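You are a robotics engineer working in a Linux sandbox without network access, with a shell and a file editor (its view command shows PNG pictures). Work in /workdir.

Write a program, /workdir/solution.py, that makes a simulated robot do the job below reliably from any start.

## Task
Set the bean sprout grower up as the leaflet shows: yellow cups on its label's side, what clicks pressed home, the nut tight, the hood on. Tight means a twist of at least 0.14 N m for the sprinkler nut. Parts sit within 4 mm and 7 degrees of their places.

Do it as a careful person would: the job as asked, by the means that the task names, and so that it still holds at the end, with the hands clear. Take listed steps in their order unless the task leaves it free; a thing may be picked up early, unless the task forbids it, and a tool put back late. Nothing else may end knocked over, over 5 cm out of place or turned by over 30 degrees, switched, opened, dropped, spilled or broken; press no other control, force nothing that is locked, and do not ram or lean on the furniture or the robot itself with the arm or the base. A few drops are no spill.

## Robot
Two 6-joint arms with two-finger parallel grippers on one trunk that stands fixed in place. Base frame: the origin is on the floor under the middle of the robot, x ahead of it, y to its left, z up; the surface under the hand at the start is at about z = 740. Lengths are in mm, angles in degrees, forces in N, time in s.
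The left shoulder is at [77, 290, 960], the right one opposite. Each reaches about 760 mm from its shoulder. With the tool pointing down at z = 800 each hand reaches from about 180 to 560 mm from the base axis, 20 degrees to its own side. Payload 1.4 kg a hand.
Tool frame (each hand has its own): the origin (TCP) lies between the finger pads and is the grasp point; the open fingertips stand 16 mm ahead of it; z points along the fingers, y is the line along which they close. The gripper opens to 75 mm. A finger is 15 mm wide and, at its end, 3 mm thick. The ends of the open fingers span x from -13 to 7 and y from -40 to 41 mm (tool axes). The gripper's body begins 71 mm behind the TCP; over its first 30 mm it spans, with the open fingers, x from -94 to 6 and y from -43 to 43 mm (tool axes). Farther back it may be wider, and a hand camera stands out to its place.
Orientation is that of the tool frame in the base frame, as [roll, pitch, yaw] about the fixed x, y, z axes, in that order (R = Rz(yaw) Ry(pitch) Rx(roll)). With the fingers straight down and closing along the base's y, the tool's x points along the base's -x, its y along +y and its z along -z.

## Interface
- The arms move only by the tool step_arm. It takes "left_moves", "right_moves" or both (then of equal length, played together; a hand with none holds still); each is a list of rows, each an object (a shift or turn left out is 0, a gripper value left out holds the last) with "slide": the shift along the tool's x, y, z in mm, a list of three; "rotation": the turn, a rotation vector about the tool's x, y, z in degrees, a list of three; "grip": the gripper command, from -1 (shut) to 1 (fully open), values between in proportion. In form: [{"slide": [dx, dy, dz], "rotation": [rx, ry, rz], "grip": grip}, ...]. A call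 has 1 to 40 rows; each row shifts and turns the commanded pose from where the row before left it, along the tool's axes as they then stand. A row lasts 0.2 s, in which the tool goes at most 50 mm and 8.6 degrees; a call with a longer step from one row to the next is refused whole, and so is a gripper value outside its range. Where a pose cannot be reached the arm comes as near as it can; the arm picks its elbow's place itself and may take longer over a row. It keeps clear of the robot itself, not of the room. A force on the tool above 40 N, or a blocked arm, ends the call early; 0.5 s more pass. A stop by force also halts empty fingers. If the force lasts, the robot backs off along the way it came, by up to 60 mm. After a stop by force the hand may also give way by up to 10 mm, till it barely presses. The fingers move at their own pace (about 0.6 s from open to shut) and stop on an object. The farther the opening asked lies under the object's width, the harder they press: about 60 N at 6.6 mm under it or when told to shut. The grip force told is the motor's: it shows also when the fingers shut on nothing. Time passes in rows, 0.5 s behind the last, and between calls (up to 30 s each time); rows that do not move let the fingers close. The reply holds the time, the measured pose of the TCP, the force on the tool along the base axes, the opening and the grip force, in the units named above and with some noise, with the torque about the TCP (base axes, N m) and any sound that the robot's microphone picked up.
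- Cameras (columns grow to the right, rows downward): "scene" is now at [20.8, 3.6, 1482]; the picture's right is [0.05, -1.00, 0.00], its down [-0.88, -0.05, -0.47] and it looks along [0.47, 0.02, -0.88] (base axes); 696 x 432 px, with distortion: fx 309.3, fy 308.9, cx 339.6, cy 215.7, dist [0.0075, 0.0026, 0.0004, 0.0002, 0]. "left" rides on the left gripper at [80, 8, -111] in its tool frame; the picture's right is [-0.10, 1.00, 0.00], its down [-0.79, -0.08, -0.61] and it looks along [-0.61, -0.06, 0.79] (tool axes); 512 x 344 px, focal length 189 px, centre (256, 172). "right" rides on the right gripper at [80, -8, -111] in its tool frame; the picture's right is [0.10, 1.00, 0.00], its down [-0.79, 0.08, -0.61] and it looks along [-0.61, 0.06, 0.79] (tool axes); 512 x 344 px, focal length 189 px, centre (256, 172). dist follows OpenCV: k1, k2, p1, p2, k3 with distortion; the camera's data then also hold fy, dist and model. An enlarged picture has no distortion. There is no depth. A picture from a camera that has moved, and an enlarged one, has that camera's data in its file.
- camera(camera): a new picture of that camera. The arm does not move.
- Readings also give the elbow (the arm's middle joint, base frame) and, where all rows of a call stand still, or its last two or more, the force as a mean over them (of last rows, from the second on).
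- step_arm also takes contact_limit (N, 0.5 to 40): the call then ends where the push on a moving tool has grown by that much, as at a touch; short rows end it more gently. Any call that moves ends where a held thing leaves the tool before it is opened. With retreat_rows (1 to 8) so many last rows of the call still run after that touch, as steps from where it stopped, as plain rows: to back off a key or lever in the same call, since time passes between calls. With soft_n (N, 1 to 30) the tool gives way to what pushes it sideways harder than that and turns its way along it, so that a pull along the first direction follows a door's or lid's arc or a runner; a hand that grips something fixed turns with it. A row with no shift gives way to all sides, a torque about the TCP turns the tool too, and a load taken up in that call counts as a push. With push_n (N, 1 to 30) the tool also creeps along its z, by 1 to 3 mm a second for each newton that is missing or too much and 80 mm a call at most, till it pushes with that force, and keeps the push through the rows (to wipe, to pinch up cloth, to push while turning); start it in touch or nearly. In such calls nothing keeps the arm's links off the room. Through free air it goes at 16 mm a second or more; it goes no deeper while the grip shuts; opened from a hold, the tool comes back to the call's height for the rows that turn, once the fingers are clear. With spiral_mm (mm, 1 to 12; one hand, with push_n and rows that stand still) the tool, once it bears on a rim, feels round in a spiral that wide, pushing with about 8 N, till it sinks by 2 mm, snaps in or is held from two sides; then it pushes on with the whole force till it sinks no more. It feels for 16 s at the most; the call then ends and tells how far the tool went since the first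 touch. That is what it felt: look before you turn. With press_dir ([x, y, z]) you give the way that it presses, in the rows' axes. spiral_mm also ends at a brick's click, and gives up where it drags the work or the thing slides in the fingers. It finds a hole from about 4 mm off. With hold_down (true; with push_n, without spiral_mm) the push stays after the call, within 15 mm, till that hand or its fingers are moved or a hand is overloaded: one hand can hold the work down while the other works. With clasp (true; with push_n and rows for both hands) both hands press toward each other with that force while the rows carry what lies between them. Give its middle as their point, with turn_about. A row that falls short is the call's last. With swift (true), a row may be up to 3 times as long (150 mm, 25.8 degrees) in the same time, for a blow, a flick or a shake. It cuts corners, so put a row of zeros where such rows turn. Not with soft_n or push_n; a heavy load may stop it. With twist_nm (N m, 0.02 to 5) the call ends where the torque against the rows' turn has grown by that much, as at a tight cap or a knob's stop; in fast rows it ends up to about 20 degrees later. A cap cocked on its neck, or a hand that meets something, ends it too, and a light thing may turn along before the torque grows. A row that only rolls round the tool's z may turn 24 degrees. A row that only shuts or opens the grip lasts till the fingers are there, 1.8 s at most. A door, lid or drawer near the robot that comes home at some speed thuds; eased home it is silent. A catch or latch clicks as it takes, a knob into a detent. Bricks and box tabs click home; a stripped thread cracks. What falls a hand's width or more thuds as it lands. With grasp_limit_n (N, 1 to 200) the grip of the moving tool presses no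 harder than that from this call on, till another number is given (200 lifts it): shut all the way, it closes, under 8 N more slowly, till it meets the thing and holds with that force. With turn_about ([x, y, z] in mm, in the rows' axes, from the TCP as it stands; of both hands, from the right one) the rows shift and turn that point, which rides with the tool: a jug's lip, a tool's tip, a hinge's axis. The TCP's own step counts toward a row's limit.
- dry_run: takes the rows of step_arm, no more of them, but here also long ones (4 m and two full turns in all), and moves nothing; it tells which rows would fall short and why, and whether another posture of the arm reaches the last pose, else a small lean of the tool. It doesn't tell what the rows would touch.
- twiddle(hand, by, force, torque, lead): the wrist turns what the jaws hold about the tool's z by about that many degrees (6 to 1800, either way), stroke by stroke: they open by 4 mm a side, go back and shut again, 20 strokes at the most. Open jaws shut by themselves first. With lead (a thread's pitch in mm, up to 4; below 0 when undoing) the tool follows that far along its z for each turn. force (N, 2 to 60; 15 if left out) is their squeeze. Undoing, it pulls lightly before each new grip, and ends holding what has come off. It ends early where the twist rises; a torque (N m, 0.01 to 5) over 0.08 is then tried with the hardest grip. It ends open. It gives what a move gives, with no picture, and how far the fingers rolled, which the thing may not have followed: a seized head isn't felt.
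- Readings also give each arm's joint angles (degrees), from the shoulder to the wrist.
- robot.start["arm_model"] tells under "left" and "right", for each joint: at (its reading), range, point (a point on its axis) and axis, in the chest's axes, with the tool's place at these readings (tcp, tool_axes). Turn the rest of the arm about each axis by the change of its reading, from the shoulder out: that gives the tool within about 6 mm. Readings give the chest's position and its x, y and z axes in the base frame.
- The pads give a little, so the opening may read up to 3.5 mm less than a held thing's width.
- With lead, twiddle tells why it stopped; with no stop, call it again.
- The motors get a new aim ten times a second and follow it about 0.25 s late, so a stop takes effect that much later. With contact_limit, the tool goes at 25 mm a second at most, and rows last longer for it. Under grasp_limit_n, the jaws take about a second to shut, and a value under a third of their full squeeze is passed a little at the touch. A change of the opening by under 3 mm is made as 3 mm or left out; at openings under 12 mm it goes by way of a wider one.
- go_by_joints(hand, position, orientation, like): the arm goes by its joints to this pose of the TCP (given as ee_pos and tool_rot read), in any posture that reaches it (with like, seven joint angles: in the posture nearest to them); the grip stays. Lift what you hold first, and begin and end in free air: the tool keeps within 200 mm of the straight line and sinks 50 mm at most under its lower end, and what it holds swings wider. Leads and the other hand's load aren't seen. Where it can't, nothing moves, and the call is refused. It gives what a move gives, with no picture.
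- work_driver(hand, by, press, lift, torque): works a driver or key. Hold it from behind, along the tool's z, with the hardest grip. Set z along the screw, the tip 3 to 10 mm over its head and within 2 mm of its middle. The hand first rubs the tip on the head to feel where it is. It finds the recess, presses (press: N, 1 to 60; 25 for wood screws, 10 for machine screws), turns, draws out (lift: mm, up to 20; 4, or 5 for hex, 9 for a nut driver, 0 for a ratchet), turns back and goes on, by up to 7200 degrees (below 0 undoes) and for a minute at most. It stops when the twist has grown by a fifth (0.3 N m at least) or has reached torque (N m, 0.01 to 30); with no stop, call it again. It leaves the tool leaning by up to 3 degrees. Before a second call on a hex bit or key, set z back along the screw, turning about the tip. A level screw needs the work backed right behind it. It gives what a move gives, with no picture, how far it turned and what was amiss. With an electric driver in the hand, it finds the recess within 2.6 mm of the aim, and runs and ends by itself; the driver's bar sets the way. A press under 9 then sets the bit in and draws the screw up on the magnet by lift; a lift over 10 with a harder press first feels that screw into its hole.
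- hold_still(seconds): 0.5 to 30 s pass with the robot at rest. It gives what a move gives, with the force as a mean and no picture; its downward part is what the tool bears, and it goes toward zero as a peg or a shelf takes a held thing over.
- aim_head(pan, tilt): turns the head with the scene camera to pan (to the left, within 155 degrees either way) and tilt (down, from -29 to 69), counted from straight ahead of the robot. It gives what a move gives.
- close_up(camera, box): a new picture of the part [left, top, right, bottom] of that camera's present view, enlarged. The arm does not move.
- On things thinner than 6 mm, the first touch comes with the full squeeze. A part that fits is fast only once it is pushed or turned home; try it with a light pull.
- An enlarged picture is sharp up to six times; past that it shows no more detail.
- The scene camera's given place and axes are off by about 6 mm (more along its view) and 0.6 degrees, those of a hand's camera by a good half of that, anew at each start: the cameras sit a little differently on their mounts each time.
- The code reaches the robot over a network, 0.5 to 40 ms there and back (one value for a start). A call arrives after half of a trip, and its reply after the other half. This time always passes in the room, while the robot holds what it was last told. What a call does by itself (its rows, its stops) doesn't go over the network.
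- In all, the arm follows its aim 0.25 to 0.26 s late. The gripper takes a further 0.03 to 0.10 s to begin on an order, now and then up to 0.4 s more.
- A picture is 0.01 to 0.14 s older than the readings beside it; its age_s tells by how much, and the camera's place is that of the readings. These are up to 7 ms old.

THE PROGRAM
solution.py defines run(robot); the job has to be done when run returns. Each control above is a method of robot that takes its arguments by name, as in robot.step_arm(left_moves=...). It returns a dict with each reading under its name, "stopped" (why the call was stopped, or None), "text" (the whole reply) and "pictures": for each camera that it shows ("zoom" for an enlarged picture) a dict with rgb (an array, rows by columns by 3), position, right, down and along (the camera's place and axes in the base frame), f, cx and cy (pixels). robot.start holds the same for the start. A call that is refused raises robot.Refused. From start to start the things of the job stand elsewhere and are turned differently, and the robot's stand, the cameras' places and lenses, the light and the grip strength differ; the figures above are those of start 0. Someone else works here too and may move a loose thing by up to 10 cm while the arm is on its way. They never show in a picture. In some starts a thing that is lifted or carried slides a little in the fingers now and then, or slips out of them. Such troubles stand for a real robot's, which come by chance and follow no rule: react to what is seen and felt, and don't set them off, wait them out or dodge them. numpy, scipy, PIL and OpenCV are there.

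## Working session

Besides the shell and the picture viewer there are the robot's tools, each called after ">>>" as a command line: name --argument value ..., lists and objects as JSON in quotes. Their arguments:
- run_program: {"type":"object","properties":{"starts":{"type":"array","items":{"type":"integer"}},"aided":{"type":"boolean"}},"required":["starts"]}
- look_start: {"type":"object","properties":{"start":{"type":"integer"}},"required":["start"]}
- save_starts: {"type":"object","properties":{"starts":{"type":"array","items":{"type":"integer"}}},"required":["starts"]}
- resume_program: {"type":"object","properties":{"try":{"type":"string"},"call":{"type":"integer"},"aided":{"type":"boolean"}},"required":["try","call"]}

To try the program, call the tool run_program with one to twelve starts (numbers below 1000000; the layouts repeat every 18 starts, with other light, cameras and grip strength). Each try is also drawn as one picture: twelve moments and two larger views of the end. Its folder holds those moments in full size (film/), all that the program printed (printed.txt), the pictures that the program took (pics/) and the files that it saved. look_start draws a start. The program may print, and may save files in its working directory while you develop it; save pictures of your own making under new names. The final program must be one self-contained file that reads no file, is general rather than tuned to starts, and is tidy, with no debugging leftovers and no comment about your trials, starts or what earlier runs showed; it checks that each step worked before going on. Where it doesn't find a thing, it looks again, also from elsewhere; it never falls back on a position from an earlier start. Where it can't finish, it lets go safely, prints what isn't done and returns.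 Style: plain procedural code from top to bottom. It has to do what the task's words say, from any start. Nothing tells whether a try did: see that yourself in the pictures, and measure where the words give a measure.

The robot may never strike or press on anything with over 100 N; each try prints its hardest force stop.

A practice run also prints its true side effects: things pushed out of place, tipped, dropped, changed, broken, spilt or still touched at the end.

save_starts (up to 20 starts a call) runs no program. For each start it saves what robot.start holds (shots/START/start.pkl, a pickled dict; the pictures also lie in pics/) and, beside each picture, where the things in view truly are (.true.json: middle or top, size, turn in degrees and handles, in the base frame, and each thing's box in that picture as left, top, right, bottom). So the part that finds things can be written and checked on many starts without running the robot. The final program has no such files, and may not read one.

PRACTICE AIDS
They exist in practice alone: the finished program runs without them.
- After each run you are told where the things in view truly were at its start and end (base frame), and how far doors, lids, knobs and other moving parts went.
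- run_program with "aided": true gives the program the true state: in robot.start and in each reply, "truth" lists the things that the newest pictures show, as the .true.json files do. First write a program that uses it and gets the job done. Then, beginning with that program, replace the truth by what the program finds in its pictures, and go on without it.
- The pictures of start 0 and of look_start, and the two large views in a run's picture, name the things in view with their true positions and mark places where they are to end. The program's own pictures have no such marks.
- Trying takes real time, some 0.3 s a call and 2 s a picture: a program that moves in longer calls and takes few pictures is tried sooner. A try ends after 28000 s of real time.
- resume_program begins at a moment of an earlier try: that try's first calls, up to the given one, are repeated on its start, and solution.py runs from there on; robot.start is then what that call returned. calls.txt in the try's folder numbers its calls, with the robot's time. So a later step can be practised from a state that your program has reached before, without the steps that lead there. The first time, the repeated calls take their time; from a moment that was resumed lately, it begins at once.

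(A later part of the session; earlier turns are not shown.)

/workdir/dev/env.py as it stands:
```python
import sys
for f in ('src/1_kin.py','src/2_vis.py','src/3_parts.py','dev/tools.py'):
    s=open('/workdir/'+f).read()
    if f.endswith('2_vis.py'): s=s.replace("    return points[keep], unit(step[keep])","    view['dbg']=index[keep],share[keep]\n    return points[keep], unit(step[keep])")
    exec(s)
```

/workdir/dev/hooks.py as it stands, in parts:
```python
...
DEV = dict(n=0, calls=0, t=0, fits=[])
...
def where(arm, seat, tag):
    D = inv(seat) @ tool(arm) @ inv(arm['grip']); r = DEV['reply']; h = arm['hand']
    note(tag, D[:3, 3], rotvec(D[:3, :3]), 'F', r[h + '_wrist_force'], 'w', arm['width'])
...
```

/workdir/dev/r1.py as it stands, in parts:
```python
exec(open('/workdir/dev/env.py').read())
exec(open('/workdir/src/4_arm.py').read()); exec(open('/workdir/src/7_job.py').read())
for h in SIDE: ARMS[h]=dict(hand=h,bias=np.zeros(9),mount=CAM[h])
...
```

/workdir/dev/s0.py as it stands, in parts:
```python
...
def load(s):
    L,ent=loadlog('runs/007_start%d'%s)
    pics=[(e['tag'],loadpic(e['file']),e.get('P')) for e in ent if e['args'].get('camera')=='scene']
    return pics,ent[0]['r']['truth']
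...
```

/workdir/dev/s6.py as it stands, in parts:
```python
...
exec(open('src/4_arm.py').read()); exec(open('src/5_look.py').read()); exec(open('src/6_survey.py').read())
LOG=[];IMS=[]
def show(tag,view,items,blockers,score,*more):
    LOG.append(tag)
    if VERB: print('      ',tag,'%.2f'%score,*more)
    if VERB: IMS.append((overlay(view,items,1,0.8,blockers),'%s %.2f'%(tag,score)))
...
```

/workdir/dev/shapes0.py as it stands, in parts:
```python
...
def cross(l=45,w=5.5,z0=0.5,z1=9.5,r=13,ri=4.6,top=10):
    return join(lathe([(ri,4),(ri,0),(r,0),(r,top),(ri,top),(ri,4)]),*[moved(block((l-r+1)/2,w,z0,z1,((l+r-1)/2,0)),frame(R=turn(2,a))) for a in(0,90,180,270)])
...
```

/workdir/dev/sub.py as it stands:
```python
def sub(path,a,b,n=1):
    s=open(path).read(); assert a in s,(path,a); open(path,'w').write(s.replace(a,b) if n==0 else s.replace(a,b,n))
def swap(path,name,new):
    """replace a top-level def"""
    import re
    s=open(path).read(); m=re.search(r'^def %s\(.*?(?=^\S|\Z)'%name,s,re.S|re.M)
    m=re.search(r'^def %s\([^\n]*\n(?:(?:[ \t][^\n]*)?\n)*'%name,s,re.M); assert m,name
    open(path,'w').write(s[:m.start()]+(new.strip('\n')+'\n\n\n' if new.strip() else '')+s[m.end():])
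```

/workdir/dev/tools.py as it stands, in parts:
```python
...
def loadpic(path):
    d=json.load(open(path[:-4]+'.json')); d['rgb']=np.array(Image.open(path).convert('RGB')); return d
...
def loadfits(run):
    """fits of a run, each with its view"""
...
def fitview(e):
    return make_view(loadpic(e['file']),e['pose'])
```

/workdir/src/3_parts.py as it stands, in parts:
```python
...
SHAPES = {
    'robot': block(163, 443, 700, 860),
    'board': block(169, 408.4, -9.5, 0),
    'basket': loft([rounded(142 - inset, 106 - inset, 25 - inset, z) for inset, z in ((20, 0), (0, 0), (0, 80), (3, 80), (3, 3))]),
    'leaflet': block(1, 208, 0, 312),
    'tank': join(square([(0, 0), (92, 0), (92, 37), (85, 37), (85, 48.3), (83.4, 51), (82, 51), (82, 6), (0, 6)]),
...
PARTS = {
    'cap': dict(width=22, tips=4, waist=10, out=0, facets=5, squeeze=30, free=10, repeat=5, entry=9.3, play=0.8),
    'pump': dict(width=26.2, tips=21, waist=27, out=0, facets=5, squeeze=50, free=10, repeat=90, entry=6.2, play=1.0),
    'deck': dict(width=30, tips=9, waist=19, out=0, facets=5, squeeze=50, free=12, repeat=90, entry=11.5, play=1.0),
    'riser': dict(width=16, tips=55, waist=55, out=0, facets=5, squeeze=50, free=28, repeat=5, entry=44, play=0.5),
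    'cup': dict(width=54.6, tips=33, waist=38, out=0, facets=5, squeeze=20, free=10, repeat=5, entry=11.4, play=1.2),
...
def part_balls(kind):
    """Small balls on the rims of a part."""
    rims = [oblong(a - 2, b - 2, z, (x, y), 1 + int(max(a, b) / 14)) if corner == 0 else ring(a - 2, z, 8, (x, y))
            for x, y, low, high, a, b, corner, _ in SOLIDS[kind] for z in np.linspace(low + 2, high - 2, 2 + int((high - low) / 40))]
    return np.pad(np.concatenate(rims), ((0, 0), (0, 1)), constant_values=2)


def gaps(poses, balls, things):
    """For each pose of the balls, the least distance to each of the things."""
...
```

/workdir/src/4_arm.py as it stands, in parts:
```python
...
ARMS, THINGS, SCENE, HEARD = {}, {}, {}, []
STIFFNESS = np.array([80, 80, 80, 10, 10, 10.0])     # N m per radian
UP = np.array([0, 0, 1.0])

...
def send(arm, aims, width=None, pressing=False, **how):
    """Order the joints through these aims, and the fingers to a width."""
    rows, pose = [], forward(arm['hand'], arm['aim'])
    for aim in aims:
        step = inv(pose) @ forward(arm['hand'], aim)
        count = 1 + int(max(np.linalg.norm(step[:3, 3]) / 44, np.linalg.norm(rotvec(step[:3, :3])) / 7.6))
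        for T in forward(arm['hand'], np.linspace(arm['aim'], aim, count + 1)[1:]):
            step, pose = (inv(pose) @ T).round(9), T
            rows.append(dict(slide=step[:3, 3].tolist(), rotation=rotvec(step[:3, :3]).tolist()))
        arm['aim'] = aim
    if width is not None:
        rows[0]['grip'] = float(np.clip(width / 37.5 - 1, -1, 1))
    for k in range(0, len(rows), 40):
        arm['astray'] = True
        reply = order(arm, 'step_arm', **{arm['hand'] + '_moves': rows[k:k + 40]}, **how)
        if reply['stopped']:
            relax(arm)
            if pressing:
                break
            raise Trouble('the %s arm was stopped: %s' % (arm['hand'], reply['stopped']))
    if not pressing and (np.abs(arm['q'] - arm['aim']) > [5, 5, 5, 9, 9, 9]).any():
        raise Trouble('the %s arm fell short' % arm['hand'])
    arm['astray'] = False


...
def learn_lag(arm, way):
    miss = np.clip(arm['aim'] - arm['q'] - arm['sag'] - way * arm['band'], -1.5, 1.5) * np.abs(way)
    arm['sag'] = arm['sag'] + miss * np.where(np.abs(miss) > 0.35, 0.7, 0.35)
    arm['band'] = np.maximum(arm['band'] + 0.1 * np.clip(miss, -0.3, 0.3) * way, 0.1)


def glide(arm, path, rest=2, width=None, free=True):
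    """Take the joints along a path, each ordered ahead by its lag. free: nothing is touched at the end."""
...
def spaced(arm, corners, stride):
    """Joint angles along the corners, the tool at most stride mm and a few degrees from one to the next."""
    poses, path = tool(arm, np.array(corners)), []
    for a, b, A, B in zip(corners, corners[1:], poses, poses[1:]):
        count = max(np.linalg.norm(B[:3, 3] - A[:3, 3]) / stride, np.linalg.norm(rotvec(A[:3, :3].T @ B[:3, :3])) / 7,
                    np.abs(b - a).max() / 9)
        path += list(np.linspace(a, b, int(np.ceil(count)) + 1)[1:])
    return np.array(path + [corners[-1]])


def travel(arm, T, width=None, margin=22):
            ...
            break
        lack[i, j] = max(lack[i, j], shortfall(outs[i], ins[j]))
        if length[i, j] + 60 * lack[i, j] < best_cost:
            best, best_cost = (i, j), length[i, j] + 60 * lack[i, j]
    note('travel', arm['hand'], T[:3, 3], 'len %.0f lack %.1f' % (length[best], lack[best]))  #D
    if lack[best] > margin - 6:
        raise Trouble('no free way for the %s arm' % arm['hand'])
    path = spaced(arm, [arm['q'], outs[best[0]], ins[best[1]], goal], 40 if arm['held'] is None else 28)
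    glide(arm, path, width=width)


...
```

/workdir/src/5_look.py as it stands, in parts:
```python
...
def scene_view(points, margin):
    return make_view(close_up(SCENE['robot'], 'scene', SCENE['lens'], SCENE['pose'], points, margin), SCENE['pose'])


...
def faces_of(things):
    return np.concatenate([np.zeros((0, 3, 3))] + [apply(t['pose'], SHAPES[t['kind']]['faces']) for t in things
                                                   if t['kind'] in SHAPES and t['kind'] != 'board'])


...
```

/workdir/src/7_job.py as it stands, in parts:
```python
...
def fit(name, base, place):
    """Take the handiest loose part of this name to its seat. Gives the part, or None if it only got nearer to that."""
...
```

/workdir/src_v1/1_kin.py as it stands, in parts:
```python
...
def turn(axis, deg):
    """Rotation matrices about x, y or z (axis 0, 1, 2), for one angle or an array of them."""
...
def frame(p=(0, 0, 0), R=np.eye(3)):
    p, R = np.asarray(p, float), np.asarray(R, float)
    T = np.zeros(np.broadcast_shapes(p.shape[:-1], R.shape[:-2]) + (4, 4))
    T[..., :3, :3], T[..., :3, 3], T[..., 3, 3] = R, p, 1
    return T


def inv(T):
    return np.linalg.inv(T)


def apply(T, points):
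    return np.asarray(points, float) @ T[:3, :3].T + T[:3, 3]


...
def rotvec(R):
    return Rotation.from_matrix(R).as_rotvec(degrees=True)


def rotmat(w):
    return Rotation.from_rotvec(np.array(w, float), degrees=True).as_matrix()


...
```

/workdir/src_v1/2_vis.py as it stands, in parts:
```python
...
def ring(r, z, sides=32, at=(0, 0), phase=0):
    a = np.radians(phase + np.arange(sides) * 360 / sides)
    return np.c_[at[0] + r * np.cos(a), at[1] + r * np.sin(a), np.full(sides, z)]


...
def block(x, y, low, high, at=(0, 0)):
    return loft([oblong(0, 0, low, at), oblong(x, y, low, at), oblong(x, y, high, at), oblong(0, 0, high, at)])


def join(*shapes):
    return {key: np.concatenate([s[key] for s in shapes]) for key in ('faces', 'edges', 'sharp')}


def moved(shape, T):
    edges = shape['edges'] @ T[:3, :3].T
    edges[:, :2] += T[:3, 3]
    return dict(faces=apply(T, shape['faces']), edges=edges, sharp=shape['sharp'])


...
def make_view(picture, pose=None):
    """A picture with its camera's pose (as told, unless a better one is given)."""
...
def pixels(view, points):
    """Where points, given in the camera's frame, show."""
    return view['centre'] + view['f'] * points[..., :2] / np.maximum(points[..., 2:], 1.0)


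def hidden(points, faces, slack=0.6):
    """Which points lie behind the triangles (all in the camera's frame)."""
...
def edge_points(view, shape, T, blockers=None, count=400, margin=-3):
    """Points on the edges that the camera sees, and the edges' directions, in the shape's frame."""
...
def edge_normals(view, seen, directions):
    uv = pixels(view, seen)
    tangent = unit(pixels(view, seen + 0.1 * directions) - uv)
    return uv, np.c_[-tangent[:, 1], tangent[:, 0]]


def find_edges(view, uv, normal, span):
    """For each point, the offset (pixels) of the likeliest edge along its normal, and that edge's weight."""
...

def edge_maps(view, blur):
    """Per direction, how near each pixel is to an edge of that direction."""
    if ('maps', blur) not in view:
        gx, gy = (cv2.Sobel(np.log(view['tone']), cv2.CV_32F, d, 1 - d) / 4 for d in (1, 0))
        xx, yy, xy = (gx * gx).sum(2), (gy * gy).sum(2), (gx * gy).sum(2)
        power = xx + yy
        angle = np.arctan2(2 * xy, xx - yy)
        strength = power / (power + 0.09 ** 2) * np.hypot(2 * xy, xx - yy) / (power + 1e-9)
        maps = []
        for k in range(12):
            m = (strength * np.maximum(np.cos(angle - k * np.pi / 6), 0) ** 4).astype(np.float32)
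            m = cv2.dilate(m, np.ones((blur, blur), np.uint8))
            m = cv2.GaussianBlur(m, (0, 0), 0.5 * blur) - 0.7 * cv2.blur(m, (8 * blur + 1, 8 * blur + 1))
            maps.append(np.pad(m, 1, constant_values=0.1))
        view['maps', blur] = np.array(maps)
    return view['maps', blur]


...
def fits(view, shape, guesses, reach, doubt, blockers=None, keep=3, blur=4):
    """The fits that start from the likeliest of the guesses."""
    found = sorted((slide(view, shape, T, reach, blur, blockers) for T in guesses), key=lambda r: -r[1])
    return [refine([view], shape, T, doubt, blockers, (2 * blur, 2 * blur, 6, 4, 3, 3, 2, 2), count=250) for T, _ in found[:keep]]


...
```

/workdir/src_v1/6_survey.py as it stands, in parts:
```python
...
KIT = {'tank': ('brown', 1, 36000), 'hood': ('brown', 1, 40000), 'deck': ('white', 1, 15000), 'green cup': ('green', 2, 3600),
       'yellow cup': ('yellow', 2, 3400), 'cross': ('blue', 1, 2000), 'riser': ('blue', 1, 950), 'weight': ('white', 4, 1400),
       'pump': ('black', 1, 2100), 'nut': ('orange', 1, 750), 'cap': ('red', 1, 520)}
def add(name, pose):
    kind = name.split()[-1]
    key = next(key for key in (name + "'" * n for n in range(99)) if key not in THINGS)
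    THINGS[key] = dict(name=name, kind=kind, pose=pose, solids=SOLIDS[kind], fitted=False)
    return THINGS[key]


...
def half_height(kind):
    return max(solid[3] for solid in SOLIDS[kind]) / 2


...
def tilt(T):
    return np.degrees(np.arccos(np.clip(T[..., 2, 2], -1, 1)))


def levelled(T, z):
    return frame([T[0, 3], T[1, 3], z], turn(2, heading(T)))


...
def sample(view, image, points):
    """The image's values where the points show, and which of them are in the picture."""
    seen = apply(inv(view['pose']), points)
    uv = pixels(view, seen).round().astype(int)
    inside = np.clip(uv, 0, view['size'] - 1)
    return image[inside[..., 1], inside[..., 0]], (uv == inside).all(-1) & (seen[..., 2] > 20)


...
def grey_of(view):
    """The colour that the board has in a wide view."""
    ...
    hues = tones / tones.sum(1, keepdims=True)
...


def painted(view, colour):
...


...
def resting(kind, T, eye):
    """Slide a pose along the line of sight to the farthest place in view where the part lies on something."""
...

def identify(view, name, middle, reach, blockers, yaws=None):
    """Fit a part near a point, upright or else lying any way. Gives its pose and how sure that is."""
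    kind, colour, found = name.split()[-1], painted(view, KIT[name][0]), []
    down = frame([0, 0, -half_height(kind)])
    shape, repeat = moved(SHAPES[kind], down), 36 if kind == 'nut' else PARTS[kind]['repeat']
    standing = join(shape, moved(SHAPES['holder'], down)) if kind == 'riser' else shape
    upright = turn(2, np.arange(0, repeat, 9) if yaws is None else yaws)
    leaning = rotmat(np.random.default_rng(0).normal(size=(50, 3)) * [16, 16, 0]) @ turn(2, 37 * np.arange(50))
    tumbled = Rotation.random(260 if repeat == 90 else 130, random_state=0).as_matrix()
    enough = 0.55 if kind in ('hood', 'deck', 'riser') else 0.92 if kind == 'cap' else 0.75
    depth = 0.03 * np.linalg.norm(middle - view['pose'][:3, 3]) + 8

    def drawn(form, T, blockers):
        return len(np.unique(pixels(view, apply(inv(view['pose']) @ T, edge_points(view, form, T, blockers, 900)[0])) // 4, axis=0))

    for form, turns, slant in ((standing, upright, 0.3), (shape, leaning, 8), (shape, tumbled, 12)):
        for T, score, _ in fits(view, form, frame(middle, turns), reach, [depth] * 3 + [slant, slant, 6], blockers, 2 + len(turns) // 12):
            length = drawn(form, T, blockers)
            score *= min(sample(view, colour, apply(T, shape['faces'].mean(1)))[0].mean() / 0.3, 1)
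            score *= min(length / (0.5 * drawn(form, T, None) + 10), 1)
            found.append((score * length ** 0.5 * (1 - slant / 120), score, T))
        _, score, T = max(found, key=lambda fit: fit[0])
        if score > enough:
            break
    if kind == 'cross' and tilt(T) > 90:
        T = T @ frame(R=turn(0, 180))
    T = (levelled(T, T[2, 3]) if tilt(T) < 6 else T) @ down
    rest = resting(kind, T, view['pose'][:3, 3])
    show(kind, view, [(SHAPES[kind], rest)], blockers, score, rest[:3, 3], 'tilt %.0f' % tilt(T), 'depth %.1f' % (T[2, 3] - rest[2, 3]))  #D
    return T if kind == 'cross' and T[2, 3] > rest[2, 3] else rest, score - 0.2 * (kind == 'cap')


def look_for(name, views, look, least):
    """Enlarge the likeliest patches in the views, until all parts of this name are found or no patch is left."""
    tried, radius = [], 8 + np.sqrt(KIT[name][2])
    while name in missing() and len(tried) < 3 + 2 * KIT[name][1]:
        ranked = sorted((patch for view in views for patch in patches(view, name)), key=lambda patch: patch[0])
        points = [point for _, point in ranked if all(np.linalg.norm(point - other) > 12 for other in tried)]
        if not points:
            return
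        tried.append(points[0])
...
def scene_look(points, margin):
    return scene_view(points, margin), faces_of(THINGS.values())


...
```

```bash
cd /workdir && cat > /tmp/e.py <<'EOF'
exec(open('/workdir/dev/sub.py').read())
A='/workdir/src/4_arm.py'; J='/workdir/src/7_job.py'; S='/workdir/src/6_survey.py'; V='/workdir/src/2_vis.py'; L='/workdir/src/5_look.py'
sub(A,'''        count = 1 + int(max(np.linalg.norm(step[:3, 3]) / 44, np.linalg.norm(rotvec(step[:3, :3])) / 7.6))
''','''        elbow_pace = np.clip((min(aim[2], arm['aim'][2]) - 15) / 6.5, 1.5, 12)      # a stretched arm swings when hurried
        count = 1 + int(max(np.linalg.norm(step[:3, 3]) / 44, np.linalg.norm(rotvec(step[:3, :3])) / 7.6,
                            abs(aim[2] - arm['aim'][2]) / elbow_pace))
''')
sub(A,'''    arm['sag'] = arm['sag'] + miss * np.where(np.abs(miss) > 0.35, 0.7, 0.35)
''','''    arm['sag'] = np.clip(arm['sag'] + miss * np.where(np.abs(miss) > 0.35, 0.7, 0.35), -MOST_SAG, MOST_SAG)
''')
sub(A,'''UP = np.array''','''MOST_SAG = np.array([0.3, 1.2, 1.2, 1.2, 0.6, 0.5])     # degrees
UP = np.array''')
sub(A,'''    return np.array(path + [corners[-1]])
''','''    return np.array([corners[0]] + path)
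''')
sub(A,'''    glide(arm, path, width=width)
''','''    arm['sag'] = arm['sag'] / 2
    glide(arm, [*path[1:-1], *(goal + share * (path[-2:][0] - goal) for share in (0.4, 0.12, 0))], width=width, free=False)
''')

# ---- vision
sub(V,'''def edge_maps(view, blur):''','''def weakest_support(view, shape, T, blockers):
    """The share of a shape's edges that is found, among those that run in the least supported direction."""
    points, directions = edge_points(view, shape, T, blockers, 300)
    if len(points) < 5:
        return 0.0
    C = inv(view['pose']) @ T
    uv, normal = edge_normals(view, apply(C, points), directions @ C[:3, :3].T)
    offset, weight = find_edges(view, uv, normal, 2)
    facing = (normal @ ring(1, 0, 16)[:8, :2].T) ** 4
    return ((weight * np.exp(-(offset / 1.5) ** 2)) @ facing / (facing.sum(0) + 1)).min()


def edge_maps(view, blur):''')
sub(S,'''def identify(view''','''def standing_out(view, name, shape, T, blockers):
    """How much more of a part's colour the view shows on the shape than round it."""
    faces, mask = apply(inv(view['pose']) @ T, shape['faces']), painted(view, KIT[name][0])
    middles = faces.mean(1)
    area = np.maximum(-(np.cross(faces[:, 1] - faces[:, 0], faces[:, 2] - faces[:, 0]) * middles).sum(1), 0)
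    middles = middles[np.searchsorted(np.cumsum(area), (np.arange(80) + 0.5) / 80 * area.sum())]
    middles = middles[~hidden(middles, apply(inv(view['pose']), blockers))]
    if len(middles) == 0:
        return 0.0
    middle = faces.mean((0, 1))
    around = middle + ring(np.linalg.norm(faces - middle, axis=2).max() + 6, 0, 40)
    on, beside = (sample(view, mask, apply(view['pose'], points))[0].mean() for points in (middles, around))
    return on - beside


def identify(view''')
swap(S,'identify','''
def identify(view, name, middle, reach, blockers, yaws=None):
    """Fit a part near a point, upright or else lying any way. Gives its pose and how sure that is."""
    kind, eye, found = name.split()[-1], view['pose'][:3, 3], []
    down = frame([0, 0, -half_height(kind)])
    shape, repeat = moved(SHAPES[kind], down), 36 if kind == 'nut' else PARTS[kind]['repeat']
    standing = join(shape, moved(SHAPES['holder'], down)) if kind == 'riser' else shape
    upright = turn(2, np.arange(0, repeat, 9) if yaws is None else yaws)
    leaning = rotmat(np.random.default_rng(0).normal(size=(50, 3)) * [16, 16, 0]) @ turn(2, 37 * np.arange(50))
    tumbled = Rotation.random(260 if repeat == 90 else 130, random_state=0).as_matrix()
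    enough = 0.55 if kind in ('hood', 'deck', 'riser') else 0.92 if kind == 'cap' else 0.75
    depth = 0.03 * np.linalg.norm(middle - eye) + 8

    def drawn(form, T, blockers, margin):
        return len(np.unique(pixels(view, apply(inv(view['pose']) @ T, edge_points(view, form, T, blockers, 900, margin)[0])) // 4, axis=0))

    for form, turns, slant in ((standing, upright, 0.3), (shape, leaning, 8), (shape, tumbled, 12)):
        for T, score, _ in fits(view, form, frame(middle, turns), reach, [depth] * 3 + [slant, slant, 6], blockers, 2 + len(turns) // 12):
            length = drawn(form, T, blockers, -3)
            raw = score; sup = weakest_support(view, form, T, blockers); col = standing_out(view, name, shape, T, blockers)  #D
            score = min(score, 1.6 * weakest_support(view, form, T, blockers))
            score *= 1 if kind == 'hood' else np.clip(standing_out(view, name, shape, T, blockers) / 0.3, 0, 1)
            score *= min(length / (0.5 * drawn(form, T, None, 999) + 10), 1)
            found.append((score * length ** 0.5 * (1 - slant / 120), score, T))
            DEV[id(T)] = 'raw %.2f sup %.2f col %.2f' % (raw, sup, col)  #D
        _, score, T = max(found, key=lambda fit: fit[0])
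        if score > enough:
            break
    why = DEV[id(T)]; [DEV.pop(id(f[2]), 0) for f in found]  #D
    if kind == 'cross' and tilt(T) > 90:
        T = T @ frame(R=turn(0, 180))
    T = (levelled(T, T[2, 3]) if tilt(T) < 6 else T) @ down
    rest = resting(kind, T, eye)
    furniture = [t for t in THINGS.values() if t['kind'] in ('robot', 'basket', 'leaflet')]
    if (rest[2, 3] > 900 or np.linalg.norm(rest[:3, 3] - T[:3, 3]) > 1.5 * depth
            or gaps(rest[None], part_balls(kind), furniture).min() < -15):
        why += ' IMPLAUSIBLE %.2f' % score  #D
        score = 0
    show(kind, view, [(SHAPES[kind], rest)], blockers, score, rest[:3, 3], 'tilt %.0f' % tilt(T), 'depth %.1f' % (T[2, 3] - rest[2, 3]), why)  #D
    return T if kind == 'cross' and T[2, 3] > rest[2, 3] else rest, score - 0.2 * (kind == 'cap')
''')
sub('/workdir/src/3_parts.py',"'robot': block(163, 443, 700, 860)","'robot': block(168, 443, 700, 860)")
EOF
python3 /tmp/e.py; sed -i 's/^LOG=\[\];IMS=\[\]/LOG=[];IMS=[];DEV={}/' dev/s6.py; cat dev/s0.py | head -30; (python3 dev/s6.py 0 2 3 4 6 v > /tmp/s_a.txt &  python3 dev/s6.py 7 9 14 15 16 17 v > /tmp/s_b.txt; wait); grep -h -A1 "board off" /tmp/s_a.txt /tmp/s_b.txt | grep -v "^--"; cat /tmp/s_a.txt /tmp/s_b.txt | grep raw | sed -E 's/\[[^]]*\]//; s/ +/ /g' | awk '$2>0.3 && $2<0.72' | sort | tr '\n' ';' | cut -c1-4000
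```

```text
exec(open('/workdir/dev/env.py').read())
STARTS=(0,2,3,4,6,7,9,14,15,16,17)
def load(s):
    L,ent=loadlog('runs/007_start%d'%s)
    pics=[(e['tag'],loadpic(e['file']),e.get('P')) for e in ent if e['args'].get('camera')=='scene']
    return pics,ent[0]['r']['truth']
def ground(view, uv, z):
    rays = np.c_[(np.asarray(uv) - view['centre']) / view['f'], np.ones(len(uv))] @ view['pose'][:3, :3].T
    return view['pose'][:3, 3] + rays * (z - view['pose'][2, 3]) / np.minimum(rays[:, 2:], -1e-3)
0 board off [-6.3  0.3  0. ] -0.02 tank [59.6 -0.4  0. ] 0.1 missing [] pics 23 50s 
     ['cross [ 3. -2. -6.] tilt 0/0']
2 board off [ 0.1 -8.1  0. ] -0.47 tank [59.8  1.3  0. ] 0.0 missing [] pics 24 31s 
     []
3 board off [-1.5  0.4  0. ] 0.15 tank [60.9  1.3  0. ] -0.0 missing [] pics 26 50s 
     ['cross [ 1. -1. -4.] tilt 0/0']
4 board off [14.7 -6.6  0. ] -0.34 tank [56.6  4.2  0. ] -0.3 missing ['weight'] pics 27 58s 
     ['weight [ 26. -66.   2.] tilt 0/0', 'yellow cup [-1.  6.  0.] tilt 0/0', 'green cup [-1.  7.  0.] tilt 0/0', 'weight [-1.  4.  2.] tilt 0/0', 'weight [-1.  5.  2.] tilt 0/0', 'cross [ 2.  5. -8.] tilt 0/0', 'hood [-2.  6.  1.] tilt 0/0', 'cap [-0.  6.  0.] tilt 0/0', 'nut [0. 5. 1.] tilt 0/0']
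6 board off [3.7 5.2 0. ] 0.35 tank [60.  -0.3  0. ] -0.0 missing [] pics 20 28s 
     ['cross [ 4. -2. -7.] tilt 0/0']
7 board off [-4.2 -3.9  0. ] 0.23 tank [61.6  1.5  0. ] 0.0 missing [] pics 21 36s 
     []
9 board off [ 0.  -2.4  0. ] 0.19 tank [59.3  1.2  0. ] -0.1 missing [] pics 21 35s 
     ['nut [-2.  4.  4.] tilt 16/16']
14 board off [ 0.6 -0.7  0. ] -0.02 tank [59.8  1.6  0. ] -0.1 missing [] pics 21 30s 
     []
15 board off [ 0.4 -6.9  0. ] -0.18 tank [59.1  1.5  0. ] 0.0 missing [] pics 22 39s 
     []
16 board off [ 1.8 -2.8  0. ] 0.32 tank [58.   0.2  0. ] -0.2 missing [] pics 21 31s 
     ['cross [ 4. -2. -8.] tilt 0/0']
17 board off [-12.1 -18.4   0. ] -1.08 tank [59.9  1.4  0. ] -0.2 missing [] pics 21 35s 
     ['cross [ 3. -0. -4.] tilt 0/0']
 cup 0.71 tilt 0 depth -12.7 raw 0.71 sup 0.69 col 0.99; deck 0.59 tilt 0 depth -5.8 raw 0.59 sup 0.56 col 0.95; deck 0.61 tilt 0 depth 0.4 raw 0.61 sup 0.62 col 0.94; deck 0.64 tilt 0 depth -1.3 raw 0.64 sup 0.63 col 0.89; deck 0.64 tilt 0 depth -1.3 raw 0.64 sup 0.64 col 0.84; deck 0.64 tilt 0 depth -1.8 raw 0.64 sup 0.64 col 0.95; deck 0.65 tilt 0 depth -2.5 raw 0.65 sup 0.65 col 0.92; deck 0.67 tilt 0 depth -1.3 raw 0.67 sup 0.64 col 0.97; deck 0.67 tilt 0 depth -2.5 raw 0.67 sup 0.67 col 0.92; deck 0.68 tilt 0 depth -2.0 raw 0.68 sup 0.62 col 0.95; pump 0.31 tilt 99 depth -0.8 raw 0.34 sup 0.19 col 0.39; pump 0.36 tilt 111 depth 32.0 raw 0.39 sup 0.22 col 0.55; pump 0.68 tilt 0 depth -16.0 raw 0.68 sup 0.68 col 1.00; pump 0.70 tilt 0 depth -8.2 raw 0.70 sup 0.70 col 0.90; weight 0.36 tilt 32 depth -22.6 raw 0.43 sup 0.29 col 0.25; weight 0.38 tilt 158 depth -14.0 raw 0.38 sup 0.31 col 0.84; weight 0.52 tilt 0 depth -9.8 raw 0.52 sup 0.44 col 0.71; weight 0.62 tilt 0 depth -2.8 raw 0.62 sup 0.58 col 0.81;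 weight 0.62 tilt 0 depth -4.2 raw 0.62 sup 0.55 col 0.80; weight 0.64 tilt 0 depth -4.5 raw 0.64 sup 0.59 col 0.82; weight 0.65 tilt 0 depth -12.0 raw 0.65 sup 0.55 col 0.81; weight 0.65 tilt 0 depth -5.4 raw 0.65 sup 0.56 col 0.76; weight 0.66 tilt 0 depth -4.6 raw 0.66 sup 0.60 col 0.81; weight 0.66 tilt 0 depth -4.6 raw 0.66 sup 0.60 col 0.84; weight 0.66 tilt 0 depth -6.4 raw 0.66 sup 0.64 col 0.85; weight 0.66 tilt 0 depth -7.3 raw 0.66 sup 0.59 col 0.59; weight 0.66 tilt 0 depth -8.7 raw 0.66 sup 0.59 col 0.75; weight 0.67 tilt 0 depth -3.9 raw 0.67 sup 0.60 col 0.76; weight 0.67 tilt 0 depth -4.0 raw 0.67 sup 0.61 col 0.72; weight 0.67 tilt 0 depth -6.4 raw 0.67 sup 0.61 col 0.82; weight 0.67 tilt 0 depth -7.2 raw 0.67 sup 0.63 col 0.74; weight 0.67 tilt 0 depth -7.8 raw 0.67 sup 0.65 col 0.75; weight 0.68 tilt 0 depth -11.4 raw 0.68 sup 0.56 col 0.74; weight 0.68 tilt 0 depth -4.7 raw 0.68 sup 0.62 col 0.70; weight 0.68 tilt 0 depth -5.9 raw 0.68 sup 0.61 col 0.71; weight 0.68 tilt 0 depth -6.4 raw 0.68 sup 0.64 col 0.80; weight 0.68 tilt 0 depth -7.6 raw 0.68 sup 0.63 col 0.74; weight 0.69 tilt 0 depth -4.7 raw 0.69 sup 0.62 col 0.74; weight 0.69 tilt 0 depth -4.8 raw 0.69 sup 0.59 col 0.84; weight 0.69 tilt 0 depth -4.8 raw 0.69 sup 0.63 col 0.76; weight 0.69 tilt 0 depth -5.9 raw 0.69 sup 0.63 col 0.81; weight 0.69 tilt 0 depth -8.9 raw 0.69 sup 0.58 col 0.72; weight 0.70 tilt 0 depth -10.7 raw 0.70 sup 0.60 col 0.84; weight 0.70 tilt 0 depth -5.5 raw 0.70 sup 0.63 col 0.78; weight 0.70 tilt 0 depth -6.2 raw 0.70 sup 0.62 col 0.72; weight 0.70 tilt 0 depth -7.2 raw 0.70 sup 0.61 col 0.84; weight 0.71 tilt 0 depth -4.1 raw 0.71 sup 0.61 col 0.81; weight 0.71 tilt 0 depth -5.5 raw 0.71 sup 0.59 col 0.81; weight 0.71 tilt 0 depth -6.3 raw 0.71 sup 0.64 col 0.76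;
```

```bash
cd /workdir && python3 - <<'EOF'
import cv2,glob,numpy as np
out=[]
for f in ('runs/029_start7/v016_weight.jpg','runs/029_start4/v013_weight.jpg','runs/029_start7/v013_weight.jpg'):
    im=cv2.imread(f); h,w=im.shape[:2]; out.append(cv2.resize(im[h//2-95:h//2+95,w//2-95:w//2+95],None,fx=2,fy=2,interpolation=cv2.INTER_CUBIC))
cv2.imwrite('/tmp/m.png',np.hstack(out))
EOF
```

```text
(no output)
```

View /tmp/m.png

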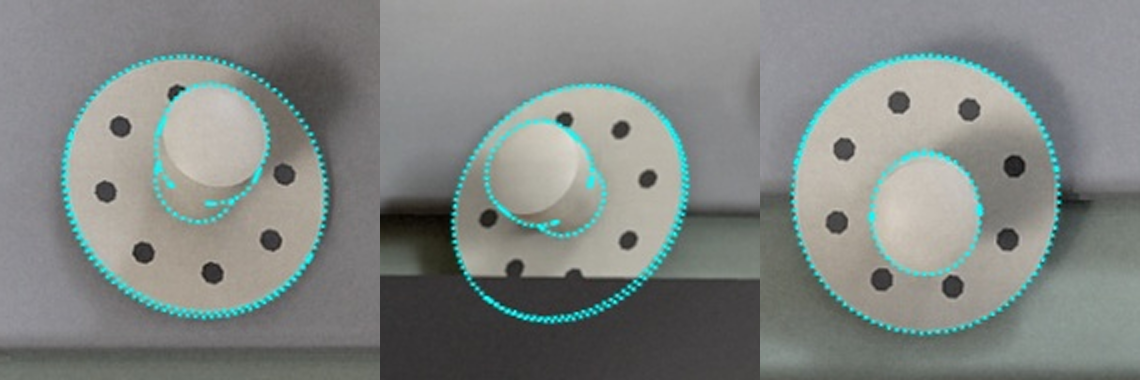

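```bash
cd /workdir && cat > /tmp/e.py <<'EOF'
exec(open('/workdir/dev/sub.py').read())
S='/workdir/src/6_survey.py'
sub('/workdir/src/3_parts.py',"'robot': block(168, 443, 700, 860)","'robot': block(163, 443, 700, 860)")
sub(S,'''    return scene_view(points, margin), faces_of(THINGS.values())''','''    """An enlarged scene picture, and what may hide things in it; the edge of the robot's body is given some room."""
    return scene_view(points, margin), np.concatenate([faces_of(THINGS.values()), SHAPES['robot']['faces'] + [14, 0, 0]])''')
EOF
python3 /tmp/e.py; cat > /tmp/a.py <<'EOF'
import os; os.chdir('/workdir')
exec(open('dev/env.py').read())
for f in ('4_arm','5_look','6_survey'): exec(open('src/%s.py'%f).read())
np.set_printoptions(precision=0,suppress=True,linewidth=200)
DEV={}
def show(tag,view,items,blockers,score,*more): print('   ',tag,'%.2f'%score,*more)
for run,ns in (('029_start2',(181,196,220,241,187)),('029_start4',(13,18)),('029_start7',(16,19,125)),('029_start16',(18,300,316,319,324))):
    F=loadfits('runs/'+run)
    grey=pickle.load(open(sorted(glob.glob('runs/%s/state*'%run))[0],'rb'))['scene']['lens']['grey']
    for n in ns:
        e=F[n]; v=fitview(e); THINGS.clear()
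        for k,(kind,P,f) in e['things'].items(): add(k.strip("'"),P)['fitted']=f
        scene=v['pose'][2,3]>1400
        if scene: v['grey']=grey
        else:
            wide=max((f for f in glob.glob('runs/%s/pics/*_zoom.png'%run) if int(os.path.basename(f).split('_')[0])<=int(os.path.basename(e['file']).split('_')[0]) and loadpic(f)['f']<260),key=lambda f:int(os.path.basename(f).split('_')[0]))
            v['grey']=grey_of(make_view(loadpic(wide),v['pose']))
        name={'cup':'green cup'}.get(e['tag'],e['tag'])
        print(run,n,'was %.2f'%e['score'],'scene' if scene else 'hand',end='')
        identify(v,name,apply(e['T'],[0,0,half_height(e['tag'])]),20,np.concatenate([faces_of(THINGS.values()), SHAPES['robot']['faces'] + [14*scene, 0, 0]]))
EOF
python3 /tmp/a.py
```

```text
029_start2 181 was 0.64 hand    weight 0.00 [ 378. -104.  758.] tilt 25 depth 14.6 raw 0.17 sup 0.07 col 0.21 IMPLAUSIBLE 0.08
029_start2 196 was 0.78 hand    weight 0.04 [ 617. -439.  747.] tilt 17 depth -8.5 raw 0.21 sup 0.17 col 0.07
029_start2 220 was 0.72 hand    weight 0.12 [ 611. -394.  747.] tilt 19 depth -9.8 raw 0.65 sup 0.13 col 0.18
029_start2 241 was 0.81 hand    weight 0.04 [ 635. -454.  762.] tilt 114 depth 1.6 raw 0.24 sup 0.06 col 0.28
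029_start2 187 was 0.43 scene    nut 0.34 [488. 752. 753.] tilt 75 depth 13.3 raw 0.34 sup 0.25 col 0.50
029_start4 13 was 0.52 scene    weight 0.67 [215. 251. 750.] tilt 0 depth -4.0 raw 0.67 sup 0.58 col 0.81
029_start4 18 was 0.63 scene    weight 0.00 [469. 622. 752.] tilt 32 depth 5.6 raw 0.15 sup 0.06 col 0.46 IMPLAUSIBLE 0.09
029_start7 16 was 0.65 scene    weight 0.65 [ 274. -125.  750.] tilt 0 depth -9.3 raw 0.65 sup 0.59 col 0.65
029_start7 19 was 0.50 scene    cap 0.86 [ 567. -413.  749.] tilt 0 depth -0.7 raw 0.86 sup 0.82 col 0.62
029_start7 125 was 0.69 hand    cup 0.68 [290. 417. 764.] tilt 65 depth -11.7 raw 0.68 sup 0.59 col 0.85
029_start16 18 was 0.48 scene    nut 0.32 [256. 633. 757.] tilt 107 depth -7.9 raw 0.48 sup 0.20 col 0.32
029_start16 300 was 0.56 hand    nut 0.00 [883. -78. 740.] tilt 0 depth 6.7 raw 0.00 sup 0.00 col 0.00
029_start16 316 was 0.52 hand    nut 0.33 [444.  95. 802.] tilt 11 depth 5.0 raw 0.35 sup 0.22 col 0.29
029_start16 319 was 0.56 hand    nut 0.25 [ 629. -513.  786.] tilt 91 depth 0.0 raw 0.60 sup 0.17 col 0.76
029_start16 324 was 0.65 hand    nut 0.00 [ 668.  432. 1073.] tilt 96 depth 0.0 raw 0.51 sup 0.42 col 0.26 IMPLAUSIBLE 0.45
```

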